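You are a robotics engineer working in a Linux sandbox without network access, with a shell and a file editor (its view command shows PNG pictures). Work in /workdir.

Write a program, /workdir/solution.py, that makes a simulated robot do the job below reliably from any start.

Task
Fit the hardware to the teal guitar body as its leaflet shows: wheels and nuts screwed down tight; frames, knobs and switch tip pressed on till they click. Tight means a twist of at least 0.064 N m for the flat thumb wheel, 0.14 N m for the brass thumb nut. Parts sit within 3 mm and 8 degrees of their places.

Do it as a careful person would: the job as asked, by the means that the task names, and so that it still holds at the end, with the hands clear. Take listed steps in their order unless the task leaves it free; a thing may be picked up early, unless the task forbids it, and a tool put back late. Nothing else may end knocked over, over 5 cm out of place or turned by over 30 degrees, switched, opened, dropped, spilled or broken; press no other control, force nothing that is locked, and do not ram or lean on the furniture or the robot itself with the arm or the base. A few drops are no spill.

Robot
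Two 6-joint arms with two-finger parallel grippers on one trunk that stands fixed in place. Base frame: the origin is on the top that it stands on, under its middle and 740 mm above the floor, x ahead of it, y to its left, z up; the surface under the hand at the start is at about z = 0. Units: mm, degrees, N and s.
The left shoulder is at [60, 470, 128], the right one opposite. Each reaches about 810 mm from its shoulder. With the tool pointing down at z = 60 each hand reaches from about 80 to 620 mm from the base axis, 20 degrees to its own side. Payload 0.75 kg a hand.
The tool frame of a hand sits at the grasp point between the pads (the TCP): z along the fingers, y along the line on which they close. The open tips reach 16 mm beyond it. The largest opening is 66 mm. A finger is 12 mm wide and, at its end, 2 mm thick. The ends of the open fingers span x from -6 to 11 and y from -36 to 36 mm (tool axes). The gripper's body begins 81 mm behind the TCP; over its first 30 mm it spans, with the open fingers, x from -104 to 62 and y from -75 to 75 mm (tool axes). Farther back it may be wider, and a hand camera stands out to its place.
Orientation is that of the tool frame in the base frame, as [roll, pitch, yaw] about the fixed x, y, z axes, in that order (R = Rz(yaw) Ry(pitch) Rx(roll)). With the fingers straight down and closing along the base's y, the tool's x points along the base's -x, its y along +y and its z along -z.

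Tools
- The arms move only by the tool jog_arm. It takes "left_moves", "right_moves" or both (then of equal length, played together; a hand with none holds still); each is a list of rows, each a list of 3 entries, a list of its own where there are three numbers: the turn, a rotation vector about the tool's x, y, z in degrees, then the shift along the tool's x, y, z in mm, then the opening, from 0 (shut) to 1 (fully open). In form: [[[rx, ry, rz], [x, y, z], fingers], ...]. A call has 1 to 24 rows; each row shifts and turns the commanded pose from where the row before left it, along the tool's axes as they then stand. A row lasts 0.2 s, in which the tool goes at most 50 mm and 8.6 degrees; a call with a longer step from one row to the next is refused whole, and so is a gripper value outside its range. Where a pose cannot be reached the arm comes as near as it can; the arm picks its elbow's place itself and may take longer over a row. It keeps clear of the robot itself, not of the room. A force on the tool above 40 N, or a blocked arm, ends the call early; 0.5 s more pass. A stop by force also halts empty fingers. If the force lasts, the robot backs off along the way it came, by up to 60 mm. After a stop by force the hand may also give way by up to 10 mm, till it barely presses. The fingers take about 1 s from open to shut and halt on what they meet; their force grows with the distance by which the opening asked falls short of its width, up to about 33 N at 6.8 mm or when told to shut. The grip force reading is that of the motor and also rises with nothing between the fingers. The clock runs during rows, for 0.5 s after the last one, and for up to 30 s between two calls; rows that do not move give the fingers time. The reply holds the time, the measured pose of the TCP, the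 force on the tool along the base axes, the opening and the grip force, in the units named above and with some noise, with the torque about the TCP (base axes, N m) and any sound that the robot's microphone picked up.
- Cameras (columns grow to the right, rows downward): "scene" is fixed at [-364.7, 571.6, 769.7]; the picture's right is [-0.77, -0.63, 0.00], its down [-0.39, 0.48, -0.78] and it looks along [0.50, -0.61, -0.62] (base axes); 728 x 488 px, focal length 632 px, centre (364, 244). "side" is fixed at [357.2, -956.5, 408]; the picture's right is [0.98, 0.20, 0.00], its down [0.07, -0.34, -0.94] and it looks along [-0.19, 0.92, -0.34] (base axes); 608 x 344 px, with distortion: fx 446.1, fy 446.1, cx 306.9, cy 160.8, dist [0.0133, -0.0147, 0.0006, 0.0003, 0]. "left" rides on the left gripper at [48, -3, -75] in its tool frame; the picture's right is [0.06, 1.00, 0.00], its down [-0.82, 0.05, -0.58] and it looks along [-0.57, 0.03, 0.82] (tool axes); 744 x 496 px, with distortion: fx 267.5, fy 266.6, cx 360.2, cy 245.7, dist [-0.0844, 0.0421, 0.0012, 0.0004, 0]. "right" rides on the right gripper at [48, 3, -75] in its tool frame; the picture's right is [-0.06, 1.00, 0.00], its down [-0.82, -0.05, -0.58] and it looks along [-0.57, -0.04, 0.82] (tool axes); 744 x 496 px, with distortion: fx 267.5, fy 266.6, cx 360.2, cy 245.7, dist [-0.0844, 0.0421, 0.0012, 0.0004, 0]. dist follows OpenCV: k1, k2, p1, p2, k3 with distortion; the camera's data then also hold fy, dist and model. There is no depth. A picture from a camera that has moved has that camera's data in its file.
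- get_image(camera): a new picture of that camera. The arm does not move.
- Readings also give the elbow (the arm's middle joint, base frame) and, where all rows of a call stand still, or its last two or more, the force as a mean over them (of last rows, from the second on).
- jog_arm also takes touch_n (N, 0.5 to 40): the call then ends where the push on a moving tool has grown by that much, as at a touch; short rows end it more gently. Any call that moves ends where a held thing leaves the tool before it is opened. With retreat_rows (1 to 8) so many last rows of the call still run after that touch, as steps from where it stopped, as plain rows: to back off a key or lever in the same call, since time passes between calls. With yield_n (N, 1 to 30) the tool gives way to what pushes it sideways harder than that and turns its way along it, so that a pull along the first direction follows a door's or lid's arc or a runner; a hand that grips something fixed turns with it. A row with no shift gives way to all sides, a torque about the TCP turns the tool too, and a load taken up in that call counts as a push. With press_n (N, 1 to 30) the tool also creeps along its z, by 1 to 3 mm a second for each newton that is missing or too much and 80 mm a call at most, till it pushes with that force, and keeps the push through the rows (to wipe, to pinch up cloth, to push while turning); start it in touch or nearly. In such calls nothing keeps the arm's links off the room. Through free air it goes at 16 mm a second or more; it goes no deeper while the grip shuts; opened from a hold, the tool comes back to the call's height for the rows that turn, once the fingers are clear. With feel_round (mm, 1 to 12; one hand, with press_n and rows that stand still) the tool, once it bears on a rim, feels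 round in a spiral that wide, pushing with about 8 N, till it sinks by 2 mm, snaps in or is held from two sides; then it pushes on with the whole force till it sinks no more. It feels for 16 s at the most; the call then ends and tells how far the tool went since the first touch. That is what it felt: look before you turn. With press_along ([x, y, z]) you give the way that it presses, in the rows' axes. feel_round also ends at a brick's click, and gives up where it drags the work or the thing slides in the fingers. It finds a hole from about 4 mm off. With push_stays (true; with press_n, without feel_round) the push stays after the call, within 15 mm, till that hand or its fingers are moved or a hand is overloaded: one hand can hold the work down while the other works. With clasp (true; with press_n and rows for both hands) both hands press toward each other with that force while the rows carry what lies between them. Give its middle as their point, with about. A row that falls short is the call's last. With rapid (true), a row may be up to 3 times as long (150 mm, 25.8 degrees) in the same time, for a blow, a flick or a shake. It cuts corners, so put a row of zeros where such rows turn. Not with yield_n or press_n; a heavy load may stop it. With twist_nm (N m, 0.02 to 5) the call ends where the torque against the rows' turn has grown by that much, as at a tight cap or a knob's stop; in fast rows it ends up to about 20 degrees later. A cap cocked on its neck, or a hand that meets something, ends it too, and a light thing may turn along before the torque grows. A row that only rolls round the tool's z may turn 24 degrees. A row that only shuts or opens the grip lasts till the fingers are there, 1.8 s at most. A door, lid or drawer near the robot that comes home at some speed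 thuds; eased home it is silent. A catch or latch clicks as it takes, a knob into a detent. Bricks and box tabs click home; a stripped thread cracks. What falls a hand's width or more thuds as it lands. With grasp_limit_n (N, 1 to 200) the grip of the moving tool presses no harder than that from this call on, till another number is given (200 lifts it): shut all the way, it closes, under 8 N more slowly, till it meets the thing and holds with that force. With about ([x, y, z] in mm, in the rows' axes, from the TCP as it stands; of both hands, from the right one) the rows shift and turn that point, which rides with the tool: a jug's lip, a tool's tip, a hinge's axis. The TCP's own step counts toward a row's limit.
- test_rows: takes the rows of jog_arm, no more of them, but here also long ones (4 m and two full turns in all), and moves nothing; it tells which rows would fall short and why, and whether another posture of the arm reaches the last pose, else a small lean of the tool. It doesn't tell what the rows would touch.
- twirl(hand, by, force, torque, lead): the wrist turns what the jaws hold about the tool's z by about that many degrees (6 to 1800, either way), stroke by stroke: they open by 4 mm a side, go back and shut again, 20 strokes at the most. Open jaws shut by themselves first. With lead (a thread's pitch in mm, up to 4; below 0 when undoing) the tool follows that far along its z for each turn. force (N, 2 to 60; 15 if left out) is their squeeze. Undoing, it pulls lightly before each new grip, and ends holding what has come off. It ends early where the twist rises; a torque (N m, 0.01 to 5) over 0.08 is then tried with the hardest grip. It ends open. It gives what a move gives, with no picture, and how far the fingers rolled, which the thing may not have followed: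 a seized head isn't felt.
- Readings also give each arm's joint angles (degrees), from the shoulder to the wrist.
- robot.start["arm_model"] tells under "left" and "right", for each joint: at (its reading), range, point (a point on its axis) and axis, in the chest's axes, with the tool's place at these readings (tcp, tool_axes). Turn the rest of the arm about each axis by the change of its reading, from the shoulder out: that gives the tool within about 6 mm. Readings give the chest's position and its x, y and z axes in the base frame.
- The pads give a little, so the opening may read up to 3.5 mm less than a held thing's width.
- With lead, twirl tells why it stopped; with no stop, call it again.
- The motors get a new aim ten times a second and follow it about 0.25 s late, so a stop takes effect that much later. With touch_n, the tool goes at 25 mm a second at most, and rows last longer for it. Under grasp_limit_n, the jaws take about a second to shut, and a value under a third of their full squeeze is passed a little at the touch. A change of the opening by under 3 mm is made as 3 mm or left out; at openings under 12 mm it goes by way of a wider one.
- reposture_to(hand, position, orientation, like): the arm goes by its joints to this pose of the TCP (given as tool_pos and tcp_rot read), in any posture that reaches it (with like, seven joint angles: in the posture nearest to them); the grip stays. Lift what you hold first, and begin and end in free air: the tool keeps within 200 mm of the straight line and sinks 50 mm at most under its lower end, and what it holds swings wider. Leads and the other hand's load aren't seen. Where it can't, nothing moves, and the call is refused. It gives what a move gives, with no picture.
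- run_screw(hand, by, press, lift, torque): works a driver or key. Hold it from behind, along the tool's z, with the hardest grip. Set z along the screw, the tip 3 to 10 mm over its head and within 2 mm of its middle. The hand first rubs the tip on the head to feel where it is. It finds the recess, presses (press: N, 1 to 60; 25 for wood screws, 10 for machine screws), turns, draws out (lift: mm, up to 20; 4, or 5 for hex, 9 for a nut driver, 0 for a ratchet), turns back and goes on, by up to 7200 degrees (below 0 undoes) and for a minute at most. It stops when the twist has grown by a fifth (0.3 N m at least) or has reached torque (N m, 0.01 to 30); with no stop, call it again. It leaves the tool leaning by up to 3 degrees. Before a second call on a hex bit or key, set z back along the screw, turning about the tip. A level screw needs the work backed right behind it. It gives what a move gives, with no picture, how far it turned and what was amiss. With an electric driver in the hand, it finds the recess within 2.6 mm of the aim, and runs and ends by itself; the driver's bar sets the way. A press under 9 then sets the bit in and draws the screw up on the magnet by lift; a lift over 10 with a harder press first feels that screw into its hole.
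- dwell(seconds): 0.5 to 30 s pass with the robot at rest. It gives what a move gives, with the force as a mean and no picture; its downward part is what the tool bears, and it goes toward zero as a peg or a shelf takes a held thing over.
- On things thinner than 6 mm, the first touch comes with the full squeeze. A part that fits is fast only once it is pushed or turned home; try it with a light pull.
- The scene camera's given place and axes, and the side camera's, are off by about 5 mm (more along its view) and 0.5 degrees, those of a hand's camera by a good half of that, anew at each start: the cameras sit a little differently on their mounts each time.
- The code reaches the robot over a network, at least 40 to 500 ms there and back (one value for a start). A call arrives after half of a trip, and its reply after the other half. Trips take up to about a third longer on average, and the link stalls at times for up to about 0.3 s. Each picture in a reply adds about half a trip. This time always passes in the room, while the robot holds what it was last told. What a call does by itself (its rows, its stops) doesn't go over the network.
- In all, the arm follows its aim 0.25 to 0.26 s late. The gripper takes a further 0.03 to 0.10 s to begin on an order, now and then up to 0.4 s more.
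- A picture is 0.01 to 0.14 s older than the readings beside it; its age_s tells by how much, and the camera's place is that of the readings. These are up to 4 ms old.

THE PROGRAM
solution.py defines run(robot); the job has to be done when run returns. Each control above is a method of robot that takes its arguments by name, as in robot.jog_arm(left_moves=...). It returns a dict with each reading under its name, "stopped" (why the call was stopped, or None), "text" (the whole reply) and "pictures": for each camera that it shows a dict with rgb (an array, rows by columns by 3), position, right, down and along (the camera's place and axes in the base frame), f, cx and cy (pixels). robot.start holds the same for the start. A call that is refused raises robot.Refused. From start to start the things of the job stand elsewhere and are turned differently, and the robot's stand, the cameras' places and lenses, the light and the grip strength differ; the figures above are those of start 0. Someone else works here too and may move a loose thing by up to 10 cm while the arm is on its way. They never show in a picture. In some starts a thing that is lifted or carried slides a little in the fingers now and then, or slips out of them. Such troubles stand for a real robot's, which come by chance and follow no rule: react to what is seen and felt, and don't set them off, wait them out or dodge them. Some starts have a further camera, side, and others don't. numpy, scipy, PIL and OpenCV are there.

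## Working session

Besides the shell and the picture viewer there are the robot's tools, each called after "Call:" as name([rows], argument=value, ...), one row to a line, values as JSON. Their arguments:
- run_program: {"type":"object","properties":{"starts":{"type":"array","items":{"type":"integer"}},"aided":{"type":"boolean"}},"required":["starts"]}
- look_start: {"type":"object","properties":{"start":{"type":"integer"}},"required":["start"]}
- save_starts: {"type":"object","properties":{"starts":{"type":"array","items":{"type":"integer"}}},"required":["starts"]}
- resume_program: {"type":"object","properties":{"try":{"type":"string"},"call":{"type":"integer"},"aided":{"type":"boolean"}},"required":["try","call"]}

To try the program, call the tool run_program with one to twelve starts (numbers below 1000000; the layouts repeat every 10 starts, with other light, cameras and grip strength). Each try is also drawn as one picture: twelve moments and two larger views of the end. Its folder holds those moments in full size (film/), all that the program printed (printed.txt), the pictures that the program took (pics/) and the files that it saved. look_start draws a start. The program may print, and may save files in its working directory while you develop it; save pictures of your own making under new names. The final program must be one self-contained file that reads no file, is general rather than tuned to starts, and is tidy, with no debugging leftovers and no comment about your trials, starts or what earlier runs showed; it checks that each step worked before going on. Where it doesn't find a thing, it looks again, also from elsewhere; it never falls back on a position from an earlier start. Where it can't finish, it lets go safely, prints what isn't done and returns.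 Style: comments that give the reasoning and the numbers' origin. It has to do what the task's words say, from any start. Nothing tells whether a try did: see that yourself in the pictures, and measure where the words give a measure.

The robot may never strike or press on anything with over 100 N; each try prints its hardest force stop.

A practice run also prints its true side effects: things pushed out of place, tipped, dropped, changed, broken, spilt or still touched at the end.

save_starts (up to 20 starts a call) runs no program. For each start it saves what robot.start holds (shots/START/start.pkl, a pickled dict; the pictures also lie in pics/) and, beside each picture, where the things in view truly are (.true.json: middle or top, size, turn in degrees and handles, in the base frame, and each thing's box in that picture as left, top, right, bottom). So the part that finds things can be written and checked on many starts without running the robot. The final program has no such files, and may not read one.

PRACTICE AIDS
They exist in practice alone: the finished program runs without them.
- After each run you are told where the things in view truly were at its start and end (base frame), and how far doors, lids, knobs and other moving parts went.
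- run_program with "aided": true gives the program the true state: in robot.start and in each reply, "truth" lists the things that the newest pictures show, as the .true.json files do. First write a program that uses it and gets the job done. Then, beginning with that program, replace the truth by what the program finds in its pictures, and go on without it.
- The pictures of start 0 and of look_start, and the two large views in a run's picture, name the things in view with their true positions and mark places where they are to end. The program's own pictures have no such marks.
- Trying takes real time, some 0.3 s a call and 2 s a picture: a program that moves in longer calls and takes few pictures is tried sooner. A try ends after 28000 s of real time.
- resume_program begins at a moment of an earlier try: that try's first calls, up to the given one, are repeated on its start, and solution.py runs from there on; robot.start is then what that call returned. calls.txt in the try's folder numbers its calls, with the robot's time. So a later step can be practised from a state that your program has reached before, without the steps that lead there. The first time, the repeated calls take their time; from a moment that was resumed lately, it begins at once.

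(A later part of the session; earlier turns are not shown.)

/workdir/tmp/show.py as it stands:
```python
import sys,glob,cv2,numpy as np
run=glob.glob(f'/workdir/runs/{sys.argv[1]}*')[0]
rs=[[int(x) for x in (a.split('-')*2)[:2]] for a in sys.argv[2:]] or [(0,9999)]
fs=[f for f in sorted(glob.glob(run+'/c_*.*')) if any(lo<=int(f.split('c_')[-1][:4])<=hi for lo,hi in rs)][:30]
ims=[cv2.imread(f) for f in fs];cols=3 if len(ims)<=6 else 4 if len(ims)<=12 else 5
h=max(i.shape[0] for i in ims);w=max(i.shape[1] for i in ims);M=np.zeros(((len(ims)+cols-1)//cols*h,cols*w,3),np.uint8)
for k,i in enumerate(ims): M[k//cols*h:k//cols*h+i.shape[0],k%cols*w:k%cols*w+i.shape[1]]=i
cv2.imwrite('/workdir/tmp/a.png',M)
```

Call:
run_program(starts=[130,131,132,133,134,135,136,138], aided=true)

```text
start 130: the program ran to its end; ended at 2851 s after 2094 calls; force stops 0; side effects: none; picture: runs/030_start130/film.png
truly, at the start (base frame, mm): silver pickup middle [85.0, 195.0, 17.0], turned 68.0 degrees; black pickup middle [299.0, 231.0, 17.0], turned -29.0 degrees; silver bridge middle [535.0, -346.0, 7.0], turned 93.0 degrees; black tailpiece middle [77.0, -309.0, 6.0], turned -106.0 degrees; black switch ring middle [432.0, 236.0, 16.0], turned -91.0 degrees; white pickguard middle [432.0, 341.0, 16.0], turned -91.0 degrees; cream pickup frame middle [195.0, 278.0, 5.0], turned -61.0 degrees; cream pickup frame middle [315.0, 328.0, 5.0], turned -68.0 degrees; flat thumb wheel middle [363.0, -298.0, 15.0], turned -94.0 degrees; brass thumb nut middle [266.0, -422.0, 6.0], turned -98.0 degrees; flat thumb wheel middle [418.0, -302.0, 15.0], turned -94.0 degrees; brass thumb nut middle [332.0, -426.0, 12.0], turned 137.0 degrees; gold guitar knob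 middle [191.0, -454.0, 8.0], turned -104.0 degrees; gold guitar knob middle [245.0, -258.0, 8.0], turned -179.0 degrees; black guitar knob middle [138.0, -103.0, 8.0], turned 57.0 degrees; black guitar knob middle [520.0, -270.0, 8.0], turned 73.0 degrees
truly, at the end (base frame, mm): silver pickup middle [339.0, 27.0, 41.0], turned 90.0 degrees; black pickup middle [338.0, -59.0, 41.0], turned -89.0 degrees; silver bridge middle [338.0, -105.0, 59.0], turned 90.0 degrees; black tailpiece middle [338.0, -154.0, 51.0], turned 90.0 degrees; black switch ring middle [430.0, 96.0, 44.0], turned -49.0 degrees; white pickguard middle [263.0, 42.0, 51.0], turned -90.0 degrees; cream pickup frame middle [338.0, -59.0, 47.0], turned 91.0 degrees; cream pickup frame middle [339.0, 27.0, 47.0], turned -90.0 degrees; flat thumb wheel middle [375.0, -105.0, 49.0], turned -68.0 degrees; brass thumb nut middle [379.0, -153.0, 63.0], turned -85.0 degrees; flat thumb wheel middle [301.0, -105.0, 49.0], turned -62.0 degrees; brass thumb nut middle [297.0, -153.0, 63.0], turned 164.0 degrees; gold guitar knob middle [228.0, -95.0, 52.0], turned -47.0 degrees; gold guitar knob middle [249.0, -49.0, 52.0], turned -119.0 degrees; black guitar knob middle [145.0, -141.0, 12.0], turned 8.0 degrees; black guitar knob middle [231.0, -144.0, 52.0], turned 118.0 degrees
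failed 12 it is nowhere to be seen
failed 14 it is nowhere to be seen

start 131: the program ran to its end; ended at 2306 s after 1580 calls; force stops 0; side effects: none; picture: runs/030_start131/film.png
truly, at the start (base frame, mm): silver pickup middle [317.0, 229.0, 17.0], turned -28.0 degrees; black pickup middle [203.0, 268.0, 17.0], turned -9.0 degrees; silver bridge middle [135.0, -20.0, 7.0], turned 168.0 degrees; black tailpiece middle [255.0, -274.0, 6.0], turned -74.0 degrees; black switch ring middle [450.0, 240.0, 16.0], turned -90.0 degrees; white pickguard middle [448.0, 345.0, 16.0], turned -90.0 degrees; cream pickup frame middle [558.0, 315.0, 5.0], turned 170.0 degrees; cream pickup frame middle [293.0, 336.0, 5.0], turned -142.0 degrees; flat thumb wheel middle [355.0, -311.0, 15.0], turned -92.0 degrees; brass thumb nut middle [544.0, -246.0, 6.0], turned -36.0 degrees; flat thumb wheel middle [410.0, -313.0, 15.0], turned -92.0 degrees; brass thumb nut middle [72.0, -254.0, 6.0], turned 99.0 degrees; gold guitar knob middle [604.0, -350.0, 8.0], turned -155.0 degrees; gold guitar knob middle [47.0, -192.0, 8.0], turned -124.0 degrees; black guitar knob middle [133.0, -267.0, 8.0], turned -155.0 degrees; black guitar knob middle [521.0, -364.0, 8.0], turned -93.0 degrees
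truly, at the end (base frame, mm): silver pickup middle [340.0, 28.0, 41.0], turned 90.0 degrees; black pickup middle [340.0, -58.0, 41.0], turned -89.0 degrees; silver bridge middle [339.0, -104.0, 59.0], turned -89.0 degrees; black tailpiece middle [339.0, -153.0, 51.0], turned -90.0 degrees; black switch ring middle [430.0, 98.0, 44.0], turned -44.0 degrees; white pickguard middle [264.0, 42.0, 51.0], turned -90.0 degrees; cream pickup frame middle [340.0, -58.0, 47.0], turned -88.0 degrees; cream pickup frame middle [340.0, 28.0, 47.0], turned -90.0 degrees; flat thumb wheel middle [377.0, -104.0, 49.0], turned -67.0 degrees; brass thumb nut middle [381.0, -152.0, 63.0], turned 92.0 degrees; flat thumb wheel middle [303.0, -104.0, 49.0], turned -52.0 degrees; brass thumb nut middle [299.0, -152.0, 63.0], turned 107.0 degrees; gold guitar knob middle [250.0, -48.0, 52.0], turned 42.0 degrees; gold guitar knob middle [230.0, -94.0, 52.0], turned -29.0 degrees; black guitar knob middle [257.0, -188.0, 52.0], turned -172.0 degrees; black guitar knob middle [233.0, -143.0, 52.0], turned -33.0 degrees

start 132: the program ran to its end; ended at 2040 s after 1578 calls; force stops 0; side effects: none; picture: runs/030_start132/film.png
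truly, at the start (base frame, mm): silver pickup middle [120.0, 267.0, 17.0], turned -97.0 degrees; black pickup middle [390.0, 264.0, 17.0], turned 2.0 degrees; silver bridge middle [71.0, -316.0, 7.0], turned -71.0 degrees; black tailpiece middle [250.0, -329.0, 6.0], turned -86.0 degrees; black switch ring middle [496.0, 251.0, 16.0], turned -88.0 degrees; white pickguard middle [489.0, 356.0, 16.0], turned -88.0 degrees; cream pickup frame middle [109.0, -3.0, 5.0], turned -113.0 degrees; cream pickup frame middle [276.0, 237.0, 5.0], turned -67.0 degrees; flat thumb wheel middle [365.0, -305.0, 15.0], turned -90.0 degrees; brass thumb nut middle [328.0, -373.0, 6.0], turned 16.0 degrees; flat thumb wheel middle [420.0, -305.0, 15.0], turned -90.0 degrees; brass thumb nut middle [180.0, -263.0, 6.0], turned -74.0 degrees; gold guitar knob middle [521.0, -454.0, 8.0], turned 127.0 degrees; gold guitar knob middle [136.0, -186.0, 8.0], turned -154.0 degrees; black guitar knob middle [545.0, -348.0, 8.0], turned 35.0 degrees; black guitar knob middle [183.0, -383.0, 8.0], turned 148.0 degrees
truly, at the end (base frame, mm): 
failed 5 it has not caught its thread

start 133: the program ran to its end; ended at 3175 s after 2168 calls; force stops 0; side effects: none; picture: runs/030_start133/film.png
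truly, at the start (base frame, mm): silver pickup middle [136.0, 221.0, 17.0], turned -84.0 degrees; black pickup middle [259.0, 302.0, 17.0], turned -7.0 degrees; silver bridge middle [537.0, -322.0, 7.0], turned -69.0 degrees; black tailpiece middle [242.0, -353.0, 6.0], turned -96.0 degrees; black switch ring middle [435.0, 235.0, 16.0], turned -93.0 degrees; white pickguard middle [438.0, 340.0, 16.0], turned -93.0 degrees; cream pickup frame middle [345.0, 242.0, 5.0], turned -91.0 degrees; cream pickup frame middle [566.0, 279.0, 5.0], turned 84.0 degrees; flat thumb wheel middle [365.0, -305.0, 15.0], turned -90.0 degrees; brass thumb nut middle [283.0, -399.0, 6.0], turned 103.0 degrees; flat thumb wheel middle [420.0, -305.0, 15.0], turned -90.0 degrees; brass thumb nut middle [231.0, -453.0, 6.0], turned 74.0 degrees; gold guitar knob middle [133.0, -142.0, 8.0], turned 61.0 degrees; gold guitar knob middle [291.0, -302.0, 8.0], turned -88.0 degrees; black guitar knob middle [9.0, -281.0, 8.0], turned -73.0 degrees; black guitar knob middle [36.0, -175.0, 8.0], turned -143.0 degrees
truly, at the end (base frame, mm): silver pickup middle [340.0, 28.0, 41.0], turned -90.0 degrees; black pickup middle [339.0, -58.0, 41.0], turned -90.0 degrees; silver bridge middle [340.0, -104.0, 57.0], turned 90.0 degrees; black tailpiece middle [340.0, -153.0, 51.0], turned -90.0 degrees; black switch ring middle [429.0, 98.0, 44.0], turned -53.0 degrees; white pickguard middle [265.0, 43.0, 51.0], turned -91.0 degrees; cream pickup frame middle [340.0, -58.0, 47.0], turned 91.0 degrees; cream pickup frame middle [340.0, 28.0, 47.0], turned 90.0 degrees; flat thumb wheel middle [519.0, -414.0, 3.0], turned -142.0 degrees; brass thumb nut middle [299.0, -152.0, 63.0], turned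 60.0 degrees; flat thumb wheel middle [303.0, -104.0, 49.0], turned -50.0 degrees; brass thumb nut middle [314.0, -411.0, 9.0], turned 18.0 degrees; gold guitar knob middle [83.0, -159.0, 12.0], turned -80.0 degrees; gold guitar knob middle [250.0, -48.0, 52.0], turned -28.0 degrees; black guitar knob middle [508.0, -333.0, 12.0], turned -147.0 degrees; black guitar knob middle [233.0, -143.0, 52.0], turned -108.0 degrees
failed 5 it has not caught its thread
failed 9 it is nowhere to be seen
failed 12 it lies where no hand can take it
failed 14 it is nowhere to be seen
failed 16 it is nowhere to be seen

start 134: the program ran to its end; ended at 2298 s after 1749 calls; force stops 0; side effects: none; picture: runs/030_start134/film.png
truly, at the start (base frame, mm): silver pickup middle [112.0, 203.0, 17.0], turned 78.0 degrees; black pickup middle [263.0, 373.0, 17.0], turned -59.0 degrees; silver bridge middle [294.0, -290.0, 7.0], turned -63.0 degrees; black tailpiece middle [551.0, -361.0, 6.0], turned 5.0 degrees; black switch ring middle [479.0, 267.0, 16.0], turned -116.0 degrees; white pickguard middle [524.0, 362.0, 16.0], turned -116.0 degrees; cream pickup frame middle [354.0, 309.0, 5.0], turned 6.0 degrees; cream pickup frame middle [218.0, 280.0, 5.0], turned 65.0 degrees; flat thumb wheel middle [381.0, -333.0, 15.0], turned -91.0 degrees; brass thumb nut middle [206.0, -387.0, 6.0], turned 111.0 degrees; flat thumb wheel middle [436.0, -333.0, 15.0], turned -91.0 degrees; brass thumb nut middle [437.0, -433.0, 12.0], turned 139.0 degrees; gold guitar knob middle [118.0, -204.0, 8.0], turned 89.0 degrees; gold guitar knob middle [45.0, -307.0, 8.0], turned 28.0 degrees; black guitar knob middle [311.0, -416.0, 8.0], turned 12.0 degrees;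 black guitar knob middle [152.0, -317.0, 8.0], turned 23.0 degrees
truly, at the end (base frame, mm): silver pickup middle [340.0, 28.0, 41.0], turned -90.0 degrees; black pickup middle [339.0, -58.0, 41.0], turned 91.0 degrees; silver bridge middle [339.0, -105.0, 59.0], turned -90.0 degrees; black tailpiece middle [339.0, -153.0, 51.0], turned -90.0 degrees; black switch ring middle [430.0, 98.0, 44.0], turned 147.0 degrees; white pickguard middle [264.0, 42.0, 51.0], turned -90.0 degrees; cream pickup frame middle [340.0, -58.0, 47.0], turned -87.0 degrees; cream pickup frame middle [340.0, 28.0, 47.0], turned 90.0 degrees; flat thumb wheel middle [377.0, -104.0, 49.0], turned -67.0 degrees; brass thumb nut middle [381.0, -152.0, 63.0], turned 93.0 degrees; flat thumb wheel middle [303.0, -104.0, 49.0], turned -53.0 degrees; brass thumb nut middle [299.0, -152.0, 63.0], turned 140.0 degrees; gold guitar knob middle [250.0, -48.0, 52.0], turned 165.0 degrees; gold guitar knob middle [230.0, -94.0, 52.0], turned 94.0 degrees; black guitar knob middle [233.0, -143.0, 52.0], turned 72.0 degrees; black guitar knob middle [511.0, -360.0, 8.0], turned 73.0 degrees
failed 12 it has turned in the fingers
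failed 14 it did not go onto its place

start 135: the program ran to its end; ended at 2752 s after 2034 calls; force stops 0; side effects: none; picture: runs/030_start135/film.png
truly, at the start (base frame, mm): silver pickup middle [330.0, 239.0, 17.0], turned -125.0 degrees; black pickup middle [317.0, 393.0, 17.0], turned -52.0 degrees; silver bridge middle [131.0, -138.0, 7.0], turned 157.0 degrees; black tailpiece middle [515.0, -398.0, 6.0], turned 144.0 degrees; black switch ring middle [438.0, 228.0, 16.0], turned -88.0 degrees; white pickguard middle [433.0, 333.0, 16.0], turned -88.0 degrees; cream pickup frame middle [585.0, 360.0, 5.0], turned -134.0 degrees; cream pickup frame middle [147.0, 273.0, 5.0], turned 6.0 degrees; flat thumb wheel middle [365.0, -305.0, 15.0], turned -90.0 degrees; brass thumb nut middle [333.0, -442.0, 10.0], turned 66.0 degrees; flat thumb wheel middle [420.0, -305.0, 15.0], turned -90.0 degrees; brass thumb nut middle [523.0, -179.0, 6.0], turned -91.0 degrees; gold guitar knob middle [221.0, -373.0, 8.0], turned 99.0 degrees; gold guitar knob middle [154.0, -292.0, 8.0], turned 107.0 degrees; black guitar knob middle [213.0, -268.0, 8.0], turned -172.0 degrees; black guitar knob middle [261.0, -317.0, 8.0], turned 140.0 degrees
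truly, at the end (base frame, mm): silver pickup middle [340.0, 27.0, 41.0], turned -90.0 degrees; black pickup middle [339.0, -58.0, 41.0], turned 91.0 degrees; silver bridge middle [340.0, -104.0, 59.0], turned 90.0 degrees; black tailpiece middle [339.0, -153.0, 51.0], turned 90.0 degrees; black switch ring middle [429.0, 98.0, 44.0], turned -42.0 degrees; white pickguard middle [265.0, 42.0, 51.0], turned -90.0 degrees; cream pickup frame middle [340.0, -58.0, 47.0], turned -88.0 degrees; cream pickup frame middle [340.0, 28.0, 47.0], turned 89.0 degrees; flat thumb wheel middle [377.0, -104.0, 49.0], turned -50.0 degrees; brass thumb nut middle [299.0, -152.0, 63.0], turned 95.0 degrees; flat thumb wheel middle [303.0, -104.0, 49.0], turned -50.0 degrees; brass thumb nut middle [381.0, -152.0, 63.0], turned 46.0 degrees; gold guitar knob middle [230.0, -94.0, 52.0], turned 149.0 degrees; gold guitar knob middle [250.0, -48.0, 52.0], turned 151.0 degrees; black guitar knob middle [209.0, -261.0, 12.0], turned -148.0 degrees; black guitar knob middle [233.0, -143.0, 52.0], turned -146.0 degrees
failed 14 it is nowhere to be seen

start 136: the program ran to its end; ended at 3067 s after 1944 calls; force stops 0; side effects: none; picture: runs/030_start136/film.png
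truly, at the start (base frame, mm): silver pickup middle [227.0, 370.0, 17.0], turned 91.0 degrees; black pickup middle [566.0, 330.0, 17.0], turned 13.0 degrees; silver bridge middle [89.0, -123.0, 7.0], turned 156.0 degrees; black tailpiece middle [322.0, -268.0, 6.0], turned -101.0 degrees; black switch ring middle [367.0, 238.0, 16.0], turned -116.0 degrees; white pickguard middle [411.0, 333.0, 16.0], turned -116.0 degrees; cream pickup frame middle [113.0, 111.0, 5.0], turned -130.0 degrees; cream pickup frame middle [69.0, 235.0, 5.0], turned -50.0 degrees; flat thumb wheel middle [362.0, -347.0, 15.0], turned -82.0 degrees; brass thumb nut middle [516.0, -291.0, 6.0], turned -20.0 degrees; flat thumb wheel middle [416.0, -339.0, 15.0], turned -82.0 degrees; brass thumb nut middle [557.0, -419.0, 6.0], turned -85.0 degrees; gold guitar knob middle [155.0, -223.0, 8.0], turned -96.0 degrees; gold guitar knob middle [285.0, -445.0, 8.0], turned -165.0 degrees; black guitar knob middle [27.0, -316.0, 8.0], turned 139.0 degrees; black guitar knob middle [267.0, -354.0, 8.0], turned -40.0 degrees
truly, at the end (base frame, mm): silver pickup middle [339.0, 28.0, 41.0], turned 91.0 degrees; black pickup middle [339.0, -59.0, 41.0], turned 91.0 degrees; silver bridge middle [339.0, -105.0, 57.0], turned 90.0 degrees; black tailpiece middle [338.0, -153.0, 51.0], turned -90.0 degrees; black switch ring middle [430.0, 97.0, 44.0], turned -21.0 degrees; white pickguard middle [263.0, 42.0, 51.0], turned -90.0 degrees; cream pickup frame middle [339.0, -59.0, 47.0], turned -88.0 degrees; cream pickup frame middle [339.0, 27.0, 47.0], turned 91.0 degrees; flat thumb wheel middle [302.0, -105.0, 49.0], turned -53.0 degrees; brass thumb nut middle [522.0, -296.0, 6.0], turned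 -27.0 degrees; flat thumb wheel middle [516.0, -350.0, 3.0], turned -97.0 degrees; brass thumb nut middle [298.0, -153.0, 63.0], turned -59.0 degrees; gold guitar knob middle [249.0, -49.0, 52.0], turned -106.0 degrees; gold guitar knob middle [229.0, -95.0, 52.0], turned 63.0 degrees; black guitar knob middle [328.0, -283.0, 12.0], turned -140.0 degrees; black guitar knob middle [232.0, -144.0, 52.0], turned -11.0 degrees
failed 5 it has not caught its thread
failed 9 it is nowhere to be seen
failed 14 it is nowhere to be seen

start 138: the program ran to its end; ended at 2079 s after 1587 calls; force stops 0; side effects: none; picture: runs/030_start138/film.png
truly, at the start (base frame, mm): silver pickup middle [96.0, 89.0, 17.0], turned -127.0 degrees; black pickup middle [95.0, 297.0, 17.0], turned -166.0 degrees; silver bridge middle [249.0, -443.0, 7.0], turned 172.0 degrees; black tailpiece middle [247.0, -293.0, 6.0], turned 143.0 degrees; black switch ring middle [516.0, 269.0, 16.0], turned -63.0 degrees; white pickguard middle [467.0, 361.0, 16.0], turned -63.0 degrees; cream pickup frame middle [262.0, 274.0, 5.0], turned -91.0 degrees; cream pickup frame middle [375.0, 327.0, 5.0], turned 6.0 degrees; flat thumb wheel middle [332.0, -317.0, 15.0], turned -87.0 degrees; brass thumb nut middle [519.0, -317.0, 6.0], turned 167.0 degrees; flat thumb wheel middle [387.0, -314.0, 15.0], turned -87.0 degrees; brass thumb nut middle [384.0, -447.0, 12.0], turned -165.0 degrees; gold guitar knob middle [27.0, -160.0, 8.0], turned 134.0 degrees; gold guitar knob middle [124.0, -153.0, 8.0], turned -51.0 degrees; black guitar knob middle [172.0, -267.0, 8.0], turned -52.0 degrees; black guitar knob middle [63.0, -291.0, 8.0], turned 115.0 degrees
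truly, at the end (base frame, mm): silver pickup middle [339.0, 26.0, 41.0], turned 90.0 degrees; black pickup middle [337.0, -60.0, 41.0], turned 91.0 degrees; silver bridge middle [337.0, -106.0, 57.0], turned 90.0 degrees; black tailpiece middle [336.0, -155.0, 51.0], turned 89.0 degrees; black switch ring middle [429.0, 94.0, 44.0], turned 123.0 degrees; white pickguard middle [263.0, 41.0, 51.0], turned -92.0 degrees; cream pickup frame middle [338.0, 26.0, 47.0], turned -90.0 degrees; cream pickup frame middle [337.0, -60.0, 47.0], turned -88.0 degrees; flat thumb wheel middle [300.0, -106.0, 49.0], turned -51.0 degrees; brass thumb nut middle [295.0, -154.0, 63.0], turned -121.0 degrees; flat thumb wheel middle [512.0, -354.0, 3.0], turned 130.0 degrees; brass thumb nut middle [377.0, -155.0, 63.0], turned -154.0 degrees; gold guitar knob middle [227.0, -95.0, 52.0], turned -72.0 degrees; gold guitar knob middle [247.0, -49.0, 52.0], turned -55.0 degrees; black guitar knob middle [229.0, -144.0, 52.0], turned 30.0 degrees; black guitar knob middle [252.0, -189.0, 52.0], turned 163.0 degrees
failed 5 it has not caught its thread
```

```bash
cd /workdir; grep -B6 -A3 "left the tool" runs/025_start73/notes.txt | cut -c1-200 | head -30; for d in runs/030_start*; do echo $d; grep -E "DROP|FAILED|=====" $d/notes.txt | awk '/=====/{s=$3" "$4" "$5; next} {print "   " s " -> " $0}' | sed 's/(.*) T/T/' | cut -c1-140; done
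```

```text
[594] ===== 9 thumb nut  
[595] plan thumb nut right 1.3 (222.5 -456.1 0.1|-0.1 0.0 0.0) tool (225.5 -456.0 19.3|-0.1 0.0 0.0) fit 
[597] spot (-0.82 -2.76 -0.76|0.03 0.00 -0.00) z -0.6 1.0 72 T[231.0, -453.0] yaw 74.0 tilt 0 z [0.0, 12.0]
[599] spot (-0.21 0.04 -0.56|0.03 -0.01 -0.00) z -1.2 0.99 73 T[231.0, -453.0] yaw 74.0 tilt 0 z [0.0, 12.0]
[602] at grip [-0.24  0.09  0.17]
[603] shut 17.1 [-0.39 -0.09 -0.27]
[604]   <  row 5: the held thing left the tool [cmd=meas]
[604] TROUBLE stopped in row 5 (right hand): the held thing left the tool
[608] ===== 9 thumb nut  
[623]    rack (374.3 -371.2 -0.8|-0.7 0.2 90.4) 0.97 2
[623]    rack (410.1 -551.2 -0.0|-0.0 0.1 92.5) 0.43 2
runs/030_start130
   1 black pickup -> [296] DROP 30 T[297.0, 230.0] yaw -28.0 tilt 0 z [0.0, 34.0]
   3 pickup frame -> [397] DROP 30 T[194.0, 279.0] yaw -62.0 tilt 0 z [0.0, 9.0]
   5 thumb wheel -> [554] DROP 30 T[360.0, -301.0] yaw -84.0 tilt 0 z [12.0, 18.0]
   6 tailpiece  -> [782] DROP 100 T[98.0, -276.0] yaw -79.0 tilt 0 z [0.0, 12.0]
   7 bridge  -> [915] DROP 30 T[535.0, -351.0] yaw 85.0 tilt 0 z [0.0, 14.0]
   9 thumb nut -> [1094] DROP 30 T[265.0, -422.0] yaw -98.0 tilt 0 z [0.0, 12.0]
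   10 switch ring -> [1257] DROP 100 T[431.0, 238.0] yaw -91.0 tilt 0 z [14.0, 17.0]
   11 pickguard  -> [1324] DROP 30 T[432.0, 343.0] yaw -90.0 tilt 0 z [14.0, 17.0]
   12 switch tip -> [1506] DROP 100 (152.8 4.5 118.0|179.5 -14.8 -164.9) 
   12 switch tip -> [1737] FAILED it is nowhere to be seen
   14 black knob -> [1786] DROP 100 T[145.0, -141.0] yaw 8.0 tilt 90 z [-3.0, 27.0]
   14 black knob -> [1995] FAILED it is nowhere to be seen
   16 gold knob -> [2046] DROP 100 T[191.0, -456.0] yaw -108.0 tilt 0 z [0.0, 16.0]
runs/030_start131
   0 silver pickup -> [148] DROP 30 T[314.0, 230.0] yaw -28.0 tilt 0 z [0.0, 34.0]
   1 black pickup -> [212] DROP 100 T[201.0, 269.0] yaw -9.0 tilt 0 z [0.0, 34.0]
   3 pickup frame -> [321] DROP 100 T[557.0, 316.0] yaw 167.0 tilt 0 z [0.0, 9.0]
   5 thumb wheel -> [468] DROP 100 T[353.0, -314.0] yaw -85.0 tilt 0 z [12.0, 18.0]
   6 tailpiece  -> [584] DROP 30 T[256.0, -275.0] yaw -77.0 tilt 0 z [0.0, 12.0]
   7 bridge  -> [682] DROP 100 T[135.0, -164.0] yaw -173.0 tilt 0 z [0.0, 14.0]
   9 thumb nut -> [905] DROP 100 T[498.0, -426.0] yaw 61.0 tilt 0 z [0.0, 12.0]
   10 switch ring -> [1060] DROP 30 T[446.0, 241.0] yaw -90.0 tilt 0 z [14.0, 17.0]
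   11 pickguard  -> [1124] DROP 100 T[447.0, 346.0] yaw -92.0 tilt 0 z [14.0, 17.0]
   12 switch tip -> [1271] DROP 30 (156.3 55.2 50.9|179.7 -15.0 -165.1) 
   14 black knob -> [1405] DROP 30 T[134.0, -267.0] yaw -158.0 tilt 0 z [0.0, 16.0]
   16 gold knob -> [1528] DROP 30 T[496.0, -429.0] yaw -103.0 tilt 0 z [0.0, 16.0]
runs/030_start132
   0 silver pickup -> [147] DROP 30 T[119.0, 267.0] yaw -97.0 tilt 0 z [0.0, 34.0]
   1 black pickup -> [220] DROP 100 T[386.0, 264.0] yaw 2.0 tilt 0 z [0.0, 34.0]
   3 pickup frame -> [352] DROP 100 T[267.0, -420.0] yaw -150.0 tilt 0 z [0.0, 9.0]
   5 thumb wheel -> [500] DROP 100 T[389.0, -324.0] yaw -15.0 tilt 180 z [6.0, 12.0]
   5 thumb wheel -> [629] FAILED it has not caught its thread
   6 tailpiece  -> [660] DROP 30 (254.1 -328.1 51.7|179.5 -0.0 -176.0) 
   7 bridge  -> [727] DROP 100 (79.9 -317.4 117.4|179.6 -24.3 -160.1) 
   9 thumb nut -> [932] DROP 100 (269.9 -300.6 121.7|-179.8 0.3 -179.9) 
   10 switch ring -> [1092] DROP 30 (496.5 251.3 60.5|-179.9 5.1 90.2) 
   11 pickguard  -> [1157] DROP 100 (494.1 352.5 125.9|179.7 0.6 92.8) 
   12 switch tip -> [1306] DROP 30 (156.1 0.3 47.3|179.6 -14.4 -164.5) 
   14 black knob -> [1430] DROP 30 (189.7 -382.3 50.0|-179.9 -9.4 -150.2) 
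   16 gold knob -> [1528] DROP 30 (140.7 -190.1 51.3|180.0 -4.9 164.1) 
runs/030_start133
   0 silver pickup -> [148] DROP 100 T[135.0, 222.0] yaw -84.0 tilt 0 z [0.0, 34.0]
   1 black pickup -> [217] DROP 30 T[257.0, 304.0] yaw -6.0 tilt 0 z [0.0, 34.0]
   3 pickup frame -> [337] DROP 30 T[289.0, 238.0] yaw -94.0 tilt 0 z [0.0, 9.0]
   5 thumb wheel -> [548] DROP 30 T[392.0, -289.0] yaw -69.0 tilt 180 z [6.0, 12.0]
   5 thumb wheel -> [674] FAILED it has not caught its thread
   6 tailpiece  -> [706] DROP 100 T[241.0, -351.0] yaw -93.0 tilt 0 z [0.0, 12.0]
   7 bridge  -> [771] DROP 30 T[536.0, -323.0] yaw -66.0 tilt 0 z [0.0, 14.0]
   9 thumb nut -> [961] DROP 30 T[233.0, -453.0] yaw 62.0 tilt 0 z [0.0, 12.0]
   9 thumb nut -> [1202] FAILED it is nowhere to be seen
   10 switch ring -> [1220] DROP 100 T[433.0, 236.0] yaw -96.0 tilt 0 z [14.0, 17.0]
   11 pickguard  -> [1283] DROP 30 T[438.0, 343.0] yaw -93.0 tilt 0 z [14.0, 17.0]
   12 switch tip -> [1503] DROP 100 (153.0 2.8 120.4|179.7 -14.8 -164.7) 
   12 switch tip -> [1522] FAILED it lies where no hand can take it
   14 black knob -> [1624] DROP 100 T[508.0, -333.0] yaw -147.0 tilt 86 z [-5.0, 29.0]
   14 black knob -> [1874] FAILED it is nowhere to be seen
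   16 gold knob -> [1926] DROP 100 T[83.0, -159.0] yaw -80.0 tilt 90 z [-3.0, 27.0]
   16 gold knob -> [2166] FAILED it is nowhere to be seen
runs/030_start134
   0 silver pickup -> [148] DROP 100 T[111.0, 200.0] yaw 78.0 tilt 0 z [0.0, 34.0]
   1 black pickup -> [213] DROP 30 T[262.0, 374.0] yaw -59.0 tilt 0 z [0.0, 34.0]
   3 pickup frame -> [315] DROP 30 T[352.0, 308.0] yaw 6.0 tilt 0 z [0.0, 9.0]
   5 thumb wheel -> [456] DROP 30 T[378.0, -335.0] yaw -98.0 tilt 0 z [12.0, 18.0]
   6 tailpiece  -> [561] DROP 100 T[549.0, -362.0] yaw 3.0 tilt 0 z [0.0, 12.0]
   7 bridge  -> [627] DROP 30 T[294.0, -291.0] yaw -63.0 tilt 0 z [0.0, 14.0]
   9 thumb nut -> [812] DROP 30 T[206.0, -388.0] yaw 104.0 tilt 0 z [0.0, 12.0]
   10 switch ring -> [970] DROP 100 T[481.0, 264.0] yaw -107.0 tilt 0 z [14.0, 17.0]
   11 pickguard  -> [1032] DROP 30 T[522.0, 365.0] yaw -117.0 tilt 0 z [14.0, 17.0]
   12 switch tip -> [1152] DROP 100 (153.8 -59.2 122.8|179.7 -15.1 -164.9) 
   12 switch tip -> [1438] FAILED it has turned in the fingers
   14 black knob -> [1487] DROP 100 T[168.0, -342.0] yaw 101.0 tilt 180 z [0.0, 16.0]
   14 black knob -> [1605] FAILED it did not go onto its place
   16 gold knob -> [1669] DROP 100 T[50.0, -307.0] yaw 33.0 tilt 0 z [0.0, 16.0]
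runs/030_start135
   0 silver pickup -> [147] DROP 30 T[329.0, 240.0] yaw -124.0 tilt 0 z [0.0, 34.0]
   1 black pickup -> [213] DROP 100 T[315.0, 394.0] yaw -53.0 tilt 0 z [0.0, 34.0]
   3 pickup frame -> [321] DROP 100 T[582.0, 363.0] yaw -139.0 tilt 0 z [0.0, 9.0]
   5 thumb wheel -> [470] DROP 100 T[362.0, -307.0] yaw -65.0 tilt 0 z [12.0, 18.0]
   6 tailpiece  -> [574] DROP 30 T[513.0, -400.0] yaw 150.0 tilt 0 z [0.0, 12.0]
   7 bridge  -> [694] DROP 100 T[150.0, -202.0] yaw 142.0 tilt 0 z [0.0, 14.0]
   9 thumb nut -> [1032] DROP 100 T[515.0, -418.0] yaw 15.0 tilt 0 z [0.0, 12.0]
   10 switch ring -> [1189] DROP 30 T[438.0, 229.0] yaw -87.0 tilt 0 z [14.0, 17.0]
   11 pickguard  -> [1250] DROP 100 T[431.0, 335.0] yaw -92.0 tilt 0 z [14.0, 17.0]
   12 switch tip -> [1421] DROP 30 (155.6 2.9 47.9|179.1 -15.0 -164.7) 
   14 black knob -> [1585] DROP 30 T[209.0, -261.0] yaw -148.0 tilt 90 z [-3.0, 27.0]
   14 black knob -> [1934] FAILED it is nowhere to be seen
   16 gold knob -> [1983] DROP 30 T[216.0, -367.0] yaw 105.0 tilt 0 z [0.0, 16.0]
runs/030_start136
   0 silver pickup -> [148] DROP 100 T[225.0, 372.0] yaw 90.0 tilt 0 z [0.0, 34.0]
   1 black pickup -> [216] DROP 30 T[561.0, 332.0] yaw 14.0 tilt 0 z [0.0, 34.0]
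   3 pickup frame -> [345] DROP 30 T[503.0, 307.0] yaw 123.0 tilt 0 z [0.0, 9.0]
   5 thumb wheel -> [527] DROP 30 T[446.0, -347.0] yaw -96.0 tilt 159 z [-1.0, 13.0]
   5 thumb wheel -> [658] FAILED it has not caught its thread
   6 tailpiece  -> [689] DROP 100 T[320.0, -266.0] yaw -91.0 tilt 0 z [0.0, 12.0]
   7 bridge  -> [812] DROP 30 T[130.0, -179.0] yaw 125.0 tilt 0 z [0.0, 14.0]
   9 thumb nut -> [1262] FAILED it is nowhere to be seen
   10 switch ring -> [1280] DROP 100 T[368.0, 237.0] yaw -105.0 tilt 0 z [14.0, 17.0]
   11 pickguard  -> [1348] DROP 30 T[411.0, 338.0] yaw -118.0 tilt 0 z [14.0, 17.0]
   12 switch tip -> [1466] DROP 100 (155.0 243.2 126.0|179.9 -0.3 119.6) 
   14 black knob -> [1615] DROP 100 T[328.0, -283.0] yaw -140.0 tilt 90 z [-3.0, 27.0]
   14 black knob -> [1824] FAILED it is nowhere to be seen
   16 gold knob -> [1874] DROP 100 T[206.0, -401.0] yaw -149.0 tilt 0 z [0.0, 16.0]
runs/030_start138
   0 silver pickup -> [149] DROP 100 T[93.0, 90.0] yaw -127.0 tilt 0 z [0.0, 34.0]
   1 black pickup -> [246] DROP 30 T[138.0, 281.0] yaw -150.0 tilt 0 z [0.0, 34.0]
   3 pickup frame -> [345] DROP 30 T[375.0, 329.0] yaw 7.0 tilt 0 z [0.0, 9.0]
   5 thumb wheel -> [489] DROP 30 T[365.0, -336.0] yaw -5.0 tilt 180 z [6.0, 12.0]
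   5 thumb wheel -> [623] FAILED it has not caught its thread
   6 tailpiece  -> [655] DROP 100 T[247.0, -297.0] yaw 143.0 tilt 0 z [0.0, 12.0]
   7 bridge  -> [720] DROP 30 T[247.0, -442.0] yaw 172.0 tilt 0 z [0.0, 14.0]
   9 thumb nut -> [905] DROP 30 T[383.0, -448.0] yaw -165.0 tilt 0 z [6.0, 18.0]
   10 switch ring -> [1057] DROP 100 T[513.0, 270.0] yaw -67.0 tilt 0 z [14.0, 17.0]
   11 pickguard  -> [1124] DROP 30 T[465.0, 363.0] yaw -64.0 tilt 0 z [14.0, 17.0]
   12 switch tip -> [1280] DROP 100 (153.7 4.8 118.6|179.4 -14.9 -164.7) 
   14 black knob -> [1414] DROP 100 T[59.0, -312.0] yaw 105.0 tilt 0 z [0.0, 16.0]
   16 gold knob -> [1535] DROP 100 T[318.0, -239.0] yaw 141.0 tilt 0 z [2.0, 18.0]
```

```bash
cd /workdir; sed -n '/===== 9/,/===== 10/p' runs/030_start136/notes.txt | grep -v "rack" | cut -c1-190 | head -50; echo; sed -n '/===== 5/,/===== 6/p' runs/030_start132/notes.txt | grep -vE "rack|in hand|body|lower " | cut -c1-190 | head -60
```

```text
[986] ===== 9 thumb nut  
[987] plan thumb nut right 3.9 (513.4 -300.0 0.1|0.1 -0.0 -0.0) tool (512.1 -304.9 18.7|0.0 10.1 -105.0) regrip (270.0 -300.0 0.0|0.0 0.0 -45.0)
[990] spot (-0.08 -0.73 0.81|0.02 -0.02 -0.00) z 0.9 1.01 67 T[516.0, -291.0] yaw -20.0 tilt 0 z [0.0, 12.0]
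[993] spot (-0.02 -0.22 0.63|0.12 -0.08 -0.00) z 1.5 0.96 67 T[516.0, -291.0] yaw -20.0 tilt 0 z [0.0, 12.0]
[997] at grip [-0.17  0.48 -0.23]
[998] shut 17.8 [ 0.07  1.48 -1.14]
[999]   <  row 5: the held thing left the tool [cmd=meas]
[999] TROUBLE stopped in row 5 (right hand): the held thing left the tool
[1003] ===== 9 thumb nut  
[1018]    cand thumb nut (520.2 -305.1 0.0|-0.0 -0.0 0.0) 0.98 0.02 0.3 4
[1018] seek thumb nut ['(520.2 -305.1 0.0|-0.0 -0.0 0.0)'] T[522.0, -296.0] yaw -27.0 tilt 0 z [0.0, 12.0] T[298.0, -153.0] yaw -59.0 tilt 0 z [57.0, 69.0]
[1019] plan thumb nut right 3.9 (520.2 -305.1 0.0|-0.0 -0.0 0.0) tool (518.2 -308.7 18.9|0.0 5.0 -120.0) regrip (270.0 -300.0 0.0|0.0 0.0 -45.0)
[1021] spot (0.01 -0.68 0.23|0.02 -0.01 0.00) z 0.3 0.41 71 T[522.0, -296.0] yaw -27.0 tilt 0 z [0.0, 12.0]
[1036]    cand thumb nut (520.4 -304.9 0.1|-0.0 -0.1 -0.0) 1.02 0.01 0.4 4
[1036] seek thumb nut ['(520.4 -304.9 0.1|-0.0 -0.1 -0.0)'] T[522.0, -296.0] yaw -27.0 tilt 0 z [0.0, 12.0] T[298.0, -153.0] yaw -59.0 tilt 0 z [57.0, 69.0]
[1037] plan thumb nut right 3.9 (520.4 -304.9 0.1|-0.0 -0.1 -0.0) tool (518.3 -308.4 19.0|0.1 5.1 -120.0) regrip (270.0 -300.0 0.0|0.0 0.0 -45.0)
[1039] spot (-0.09 0.13 0.20|-0.01 -0.03 -0.00) z 0.3 0.46 70 T[522.0, -296.0] yaw -27.0 tilt 0 z [0.0, 12.0]
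[1054]    cand thumb nut (520.4 -304.9 0.1|0.0 -0.1 0.0) 0.79 0.01 0.4 4
[1054] seek thumb nut ['(520.4 -304.9 0.1|0.0 -0.1 0.0)'] T[522.0, -296.0] yaw -27.0 tilt 0 z [0.0, 12.0] T[298.0, -153.0] yaw -59.0 tilt 0 z [57.0, 69.0]
[1055] plan thumb nut right 3.9 (520.4 -304.9 0.1|0.0 -0.1 0.0) tool (518.4 -308.4 19.0|0.1 5.1 -120.0) regrip (270.0 -300.0 0.0|0.0 0.0 -45.0)
[1057] spot (0.03 0.10 -0.21|0.05 -0.01 0.00) z -0.1 0.44 71 T[522.0, -296.0] yaw -27.0 tilt 0 z [0.0, 12.0]
[1072] seek thumb nut [] T[522.0, -296.0] yaw -27.0 tilt 0 z [0.0, 12.0] T[298.0, -153.0] yaw -59.0 tilt 0 z [57.0, 69.0]
[1087] seek thumb nut [] T[522.0, -296.0] yaw -27.0 tilt 0 z [0.0, 12.0] T[298.0, -153.0] yaw -59.0 tilt 0 z [57.0, 69.0]
[1182] seek thumb nut [] T[522.0, -296.0] yaw -27.0 tilt 0 z [0.0, 12.0] T[298.0, -153.0] yaw -59.0 tilt 0 z [57.0, 69.0]
[1262] seek thumb nut [] T[522.0, -296.0] yaw -27.0 tilt 0 z [0.0, 12.0] T[298.0, -153.0] yaw -59.0 tilt 0 z [57.0, 69.0]
[1262] TROUBLE it is nowhere to be seen
[1262] FAILED it is nowhere to be seen
[1263] ===== 10 switch ring  

[484] ===== 5 thumb wheel  
[485] plan thumb wheel right 1.0 (419.8 -305.3 12.1|0.0 -0.0 -0.0) tool (422.4 -303.8 28.8|0.0 -0.0 30.0) fit 
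[487] spot (0.10 -0.67 0.20|0.09 0.00 0.00) z 12.3 0.99 69 T[419.0, -306.0] yaw -89.0 tilt 0 z [12.0, 18.0]
[490] spot (-0.20 -0.41 -0.13|0.02 -0.00 0.00) z 12.1 0.94 70 T[419.0, -306.0] yaw -89.0 tilt 0 z [12.0, 18.0]
[494] at grip [-0.27  0.21  0.59]
[495] shut 17.1 [-0.26  0.1  -0.2 ]
[498]   <  heard: thud
[500] DROP 100 (418.6 -306.3 127.1|-179.9 0.3 -149.9) T[389.0, -324.0] yaw -15.0 tilt 180 z [6.0, 12.0]
[500] TROUBLE dropped
[504] ===== 5 thumb wheel  
[519]    cand thumb wheel (388.9 -324.0 11.8|0.0 -0.0 0.0) 1.04 0.0 1.1 4
[519]    cand thumb wheel (389.2 -324.4 6.2|-0.0 -0.0 0.0) 1.06 0.0 0.5 4
[519] seek thumb wheel ['(389.2 -324.4 6.2|-0.0 -0.0 0.0)'] T[303.0, -104.0] yaw -53.0 tilt 0 z [46.0, 52.0] T[389.0, -324.0] yaw -15.0 tilt 180 z [6.0, 12.0]
[520] plan thumb wheel right 1.8 (389.2 -324.4 6.2|-0.0 -0.0 0.0) tool (390.0 -321.5 23.6|-0.0 0.0 75.0) fit 
[522] spot (1.10 0.10 0.12|-0.02 -0.01 0.00) z 6.3 1.04 69 T[389.0, -324.0] yaw -15.0 tilt 180 z [6.0, 12.0]
[525] spot (-0.21 0.06 0.43|0.03 0.00 -0.00) z 6.7 0.99 70 T[389.0, -324.0] yaw -15.0 tilt 180 z [6.0, 12.0]
[529] at grip [-0.33 -0.62 -0.02]
[530] shut 17.9 [-0.74 -1.12 -0.91]
[540] hover [ 0.09 -0.35  2.75]
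[545] lowered [ -0.17   0.05 -18.38] of 15.7 T[378.0, -103.0] yaw -44.0 tilt 180 z [46.0, 52.0]
[547] pull 4 [0.21 0.82 2.8 ] [ 0.19  0.   -3.63]
[547] TROUBLE it has not caught its thread
[549] ===== 5 thumb wheel held 
[557] hover [0.54 0.44 4.84]
[564] lowered [ -0.91  -1.32 -18.59] of 15.7 T[377.0, -105.0] yaw -43.0 tilt 180 z [46.0, 52.0]
[566] pull 4 [0.73 1.15 3.51] [ 1.59  1.59 -2.89]
[566] TROUBLE it has not caught its thread
[568] ===== 5 thumb wheel held 
[575] hover [0.67 0.28 3.88]
[582] lowered [ -0.55   0.   -18.47] of 15.7 T[377.0, -103.0] yaw -40.0 tilt 180 z [46.0, 52.0]
[584] pull 4 [0.62 1.03 4.39] [ 0.95  0.35 -2.37]
[584] TROUBLE it has not caught its thread
[586] ===== 5 thumb wheel held 
[595] put down (510.0 -360.0 0.0|0.0 0.0 -75.0) sunk -3.0
[598] TROUBLE the grip does not suit the place
[600] ===== 5 thumb wheel  
[601] plan thumb wheel right 1.1 (509.5 -360.0 0.0|0.0 0.0 -75.0) tool (512.4 -359.2 17.5|0.0 -0.0 15.0) fit 
[603] spot (0.15 -0.05 0.52|0.05 -0.03 0.00) z 0.5 1.06 69 T[509.0, -361.0] yaw -53.0 tilt 180 z [0.0, 6.0]
[606] spot (0.09 -0.05 0.45|0.03 -0.03 0.00) z 1.0 1.11 70 T[509.0, -361.0] yaw -53.0 tilt 180 z [0.0, 6.0]
[611] at grip [0.1  0.83 0.63]
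[612] shut 16.7 [-0.56  2.09  0.11]
[622] hover [-0.9   0.69  3.68]
[627] lowered [ -0.95  -1.27 -18.35] of 15.7 T[377.0, -104.0] yaw -22.0 tilt 180 z [46.0, 52.0]
[629] pull 4 [0.81 0.71 2.79] [-1.43 -1.29 -3.36]
[629] TROUBLE it has not caught its thread
[629] FAILED it has not caught its thread
[640] put down (510.0 -360.0 0.0|0.0 0.0 -75.0) sunk -0.6
[644] ===== 6 tailpiece  
```

View /workdir/runs/030_start132/film.png

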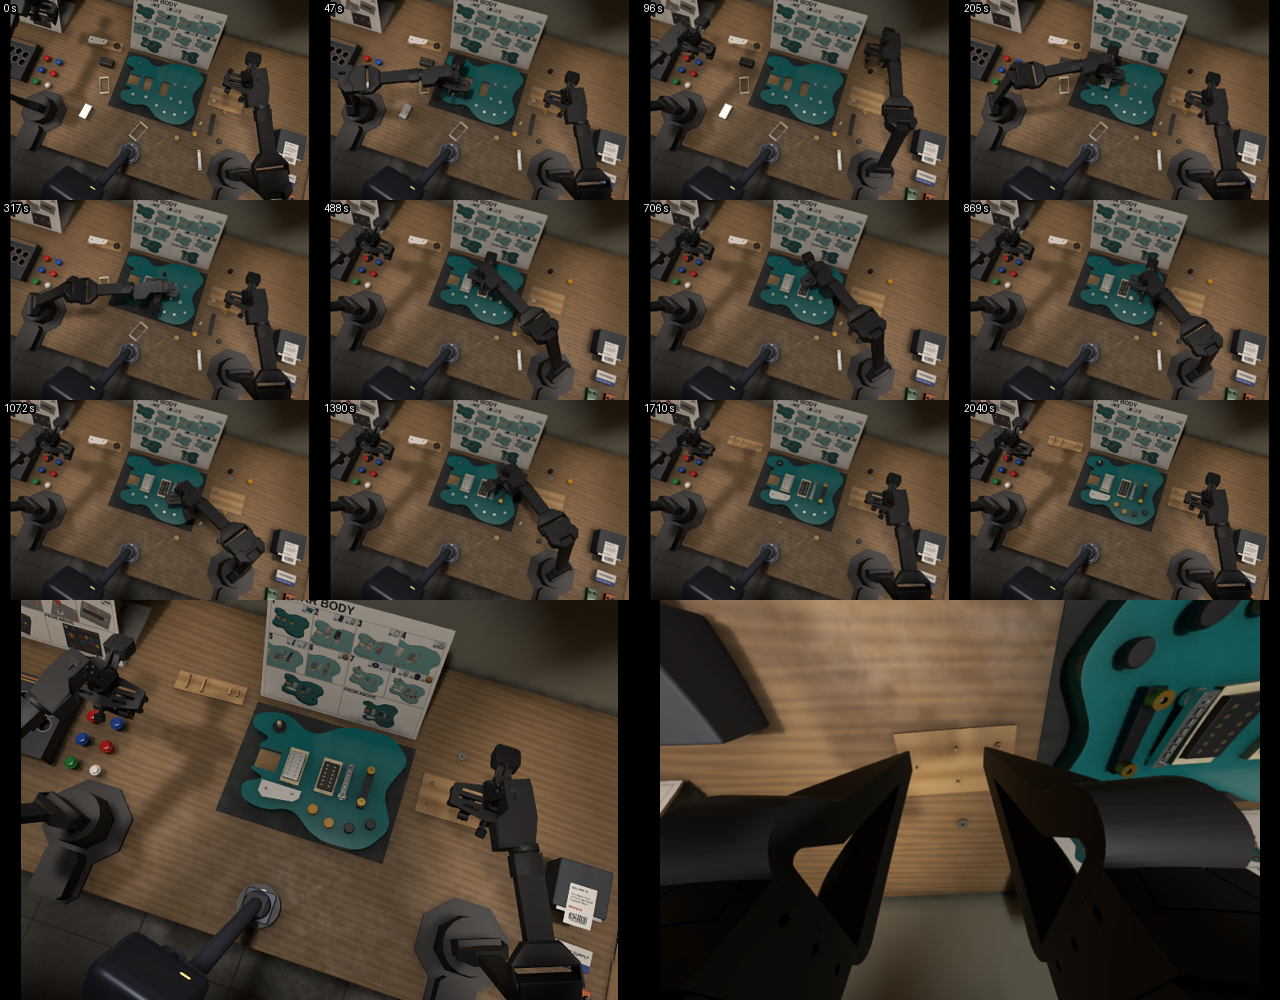

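```bash
cd /workdir; python3 tmp/show.py 030_start136 985-1060
```

```text
(no output)
```

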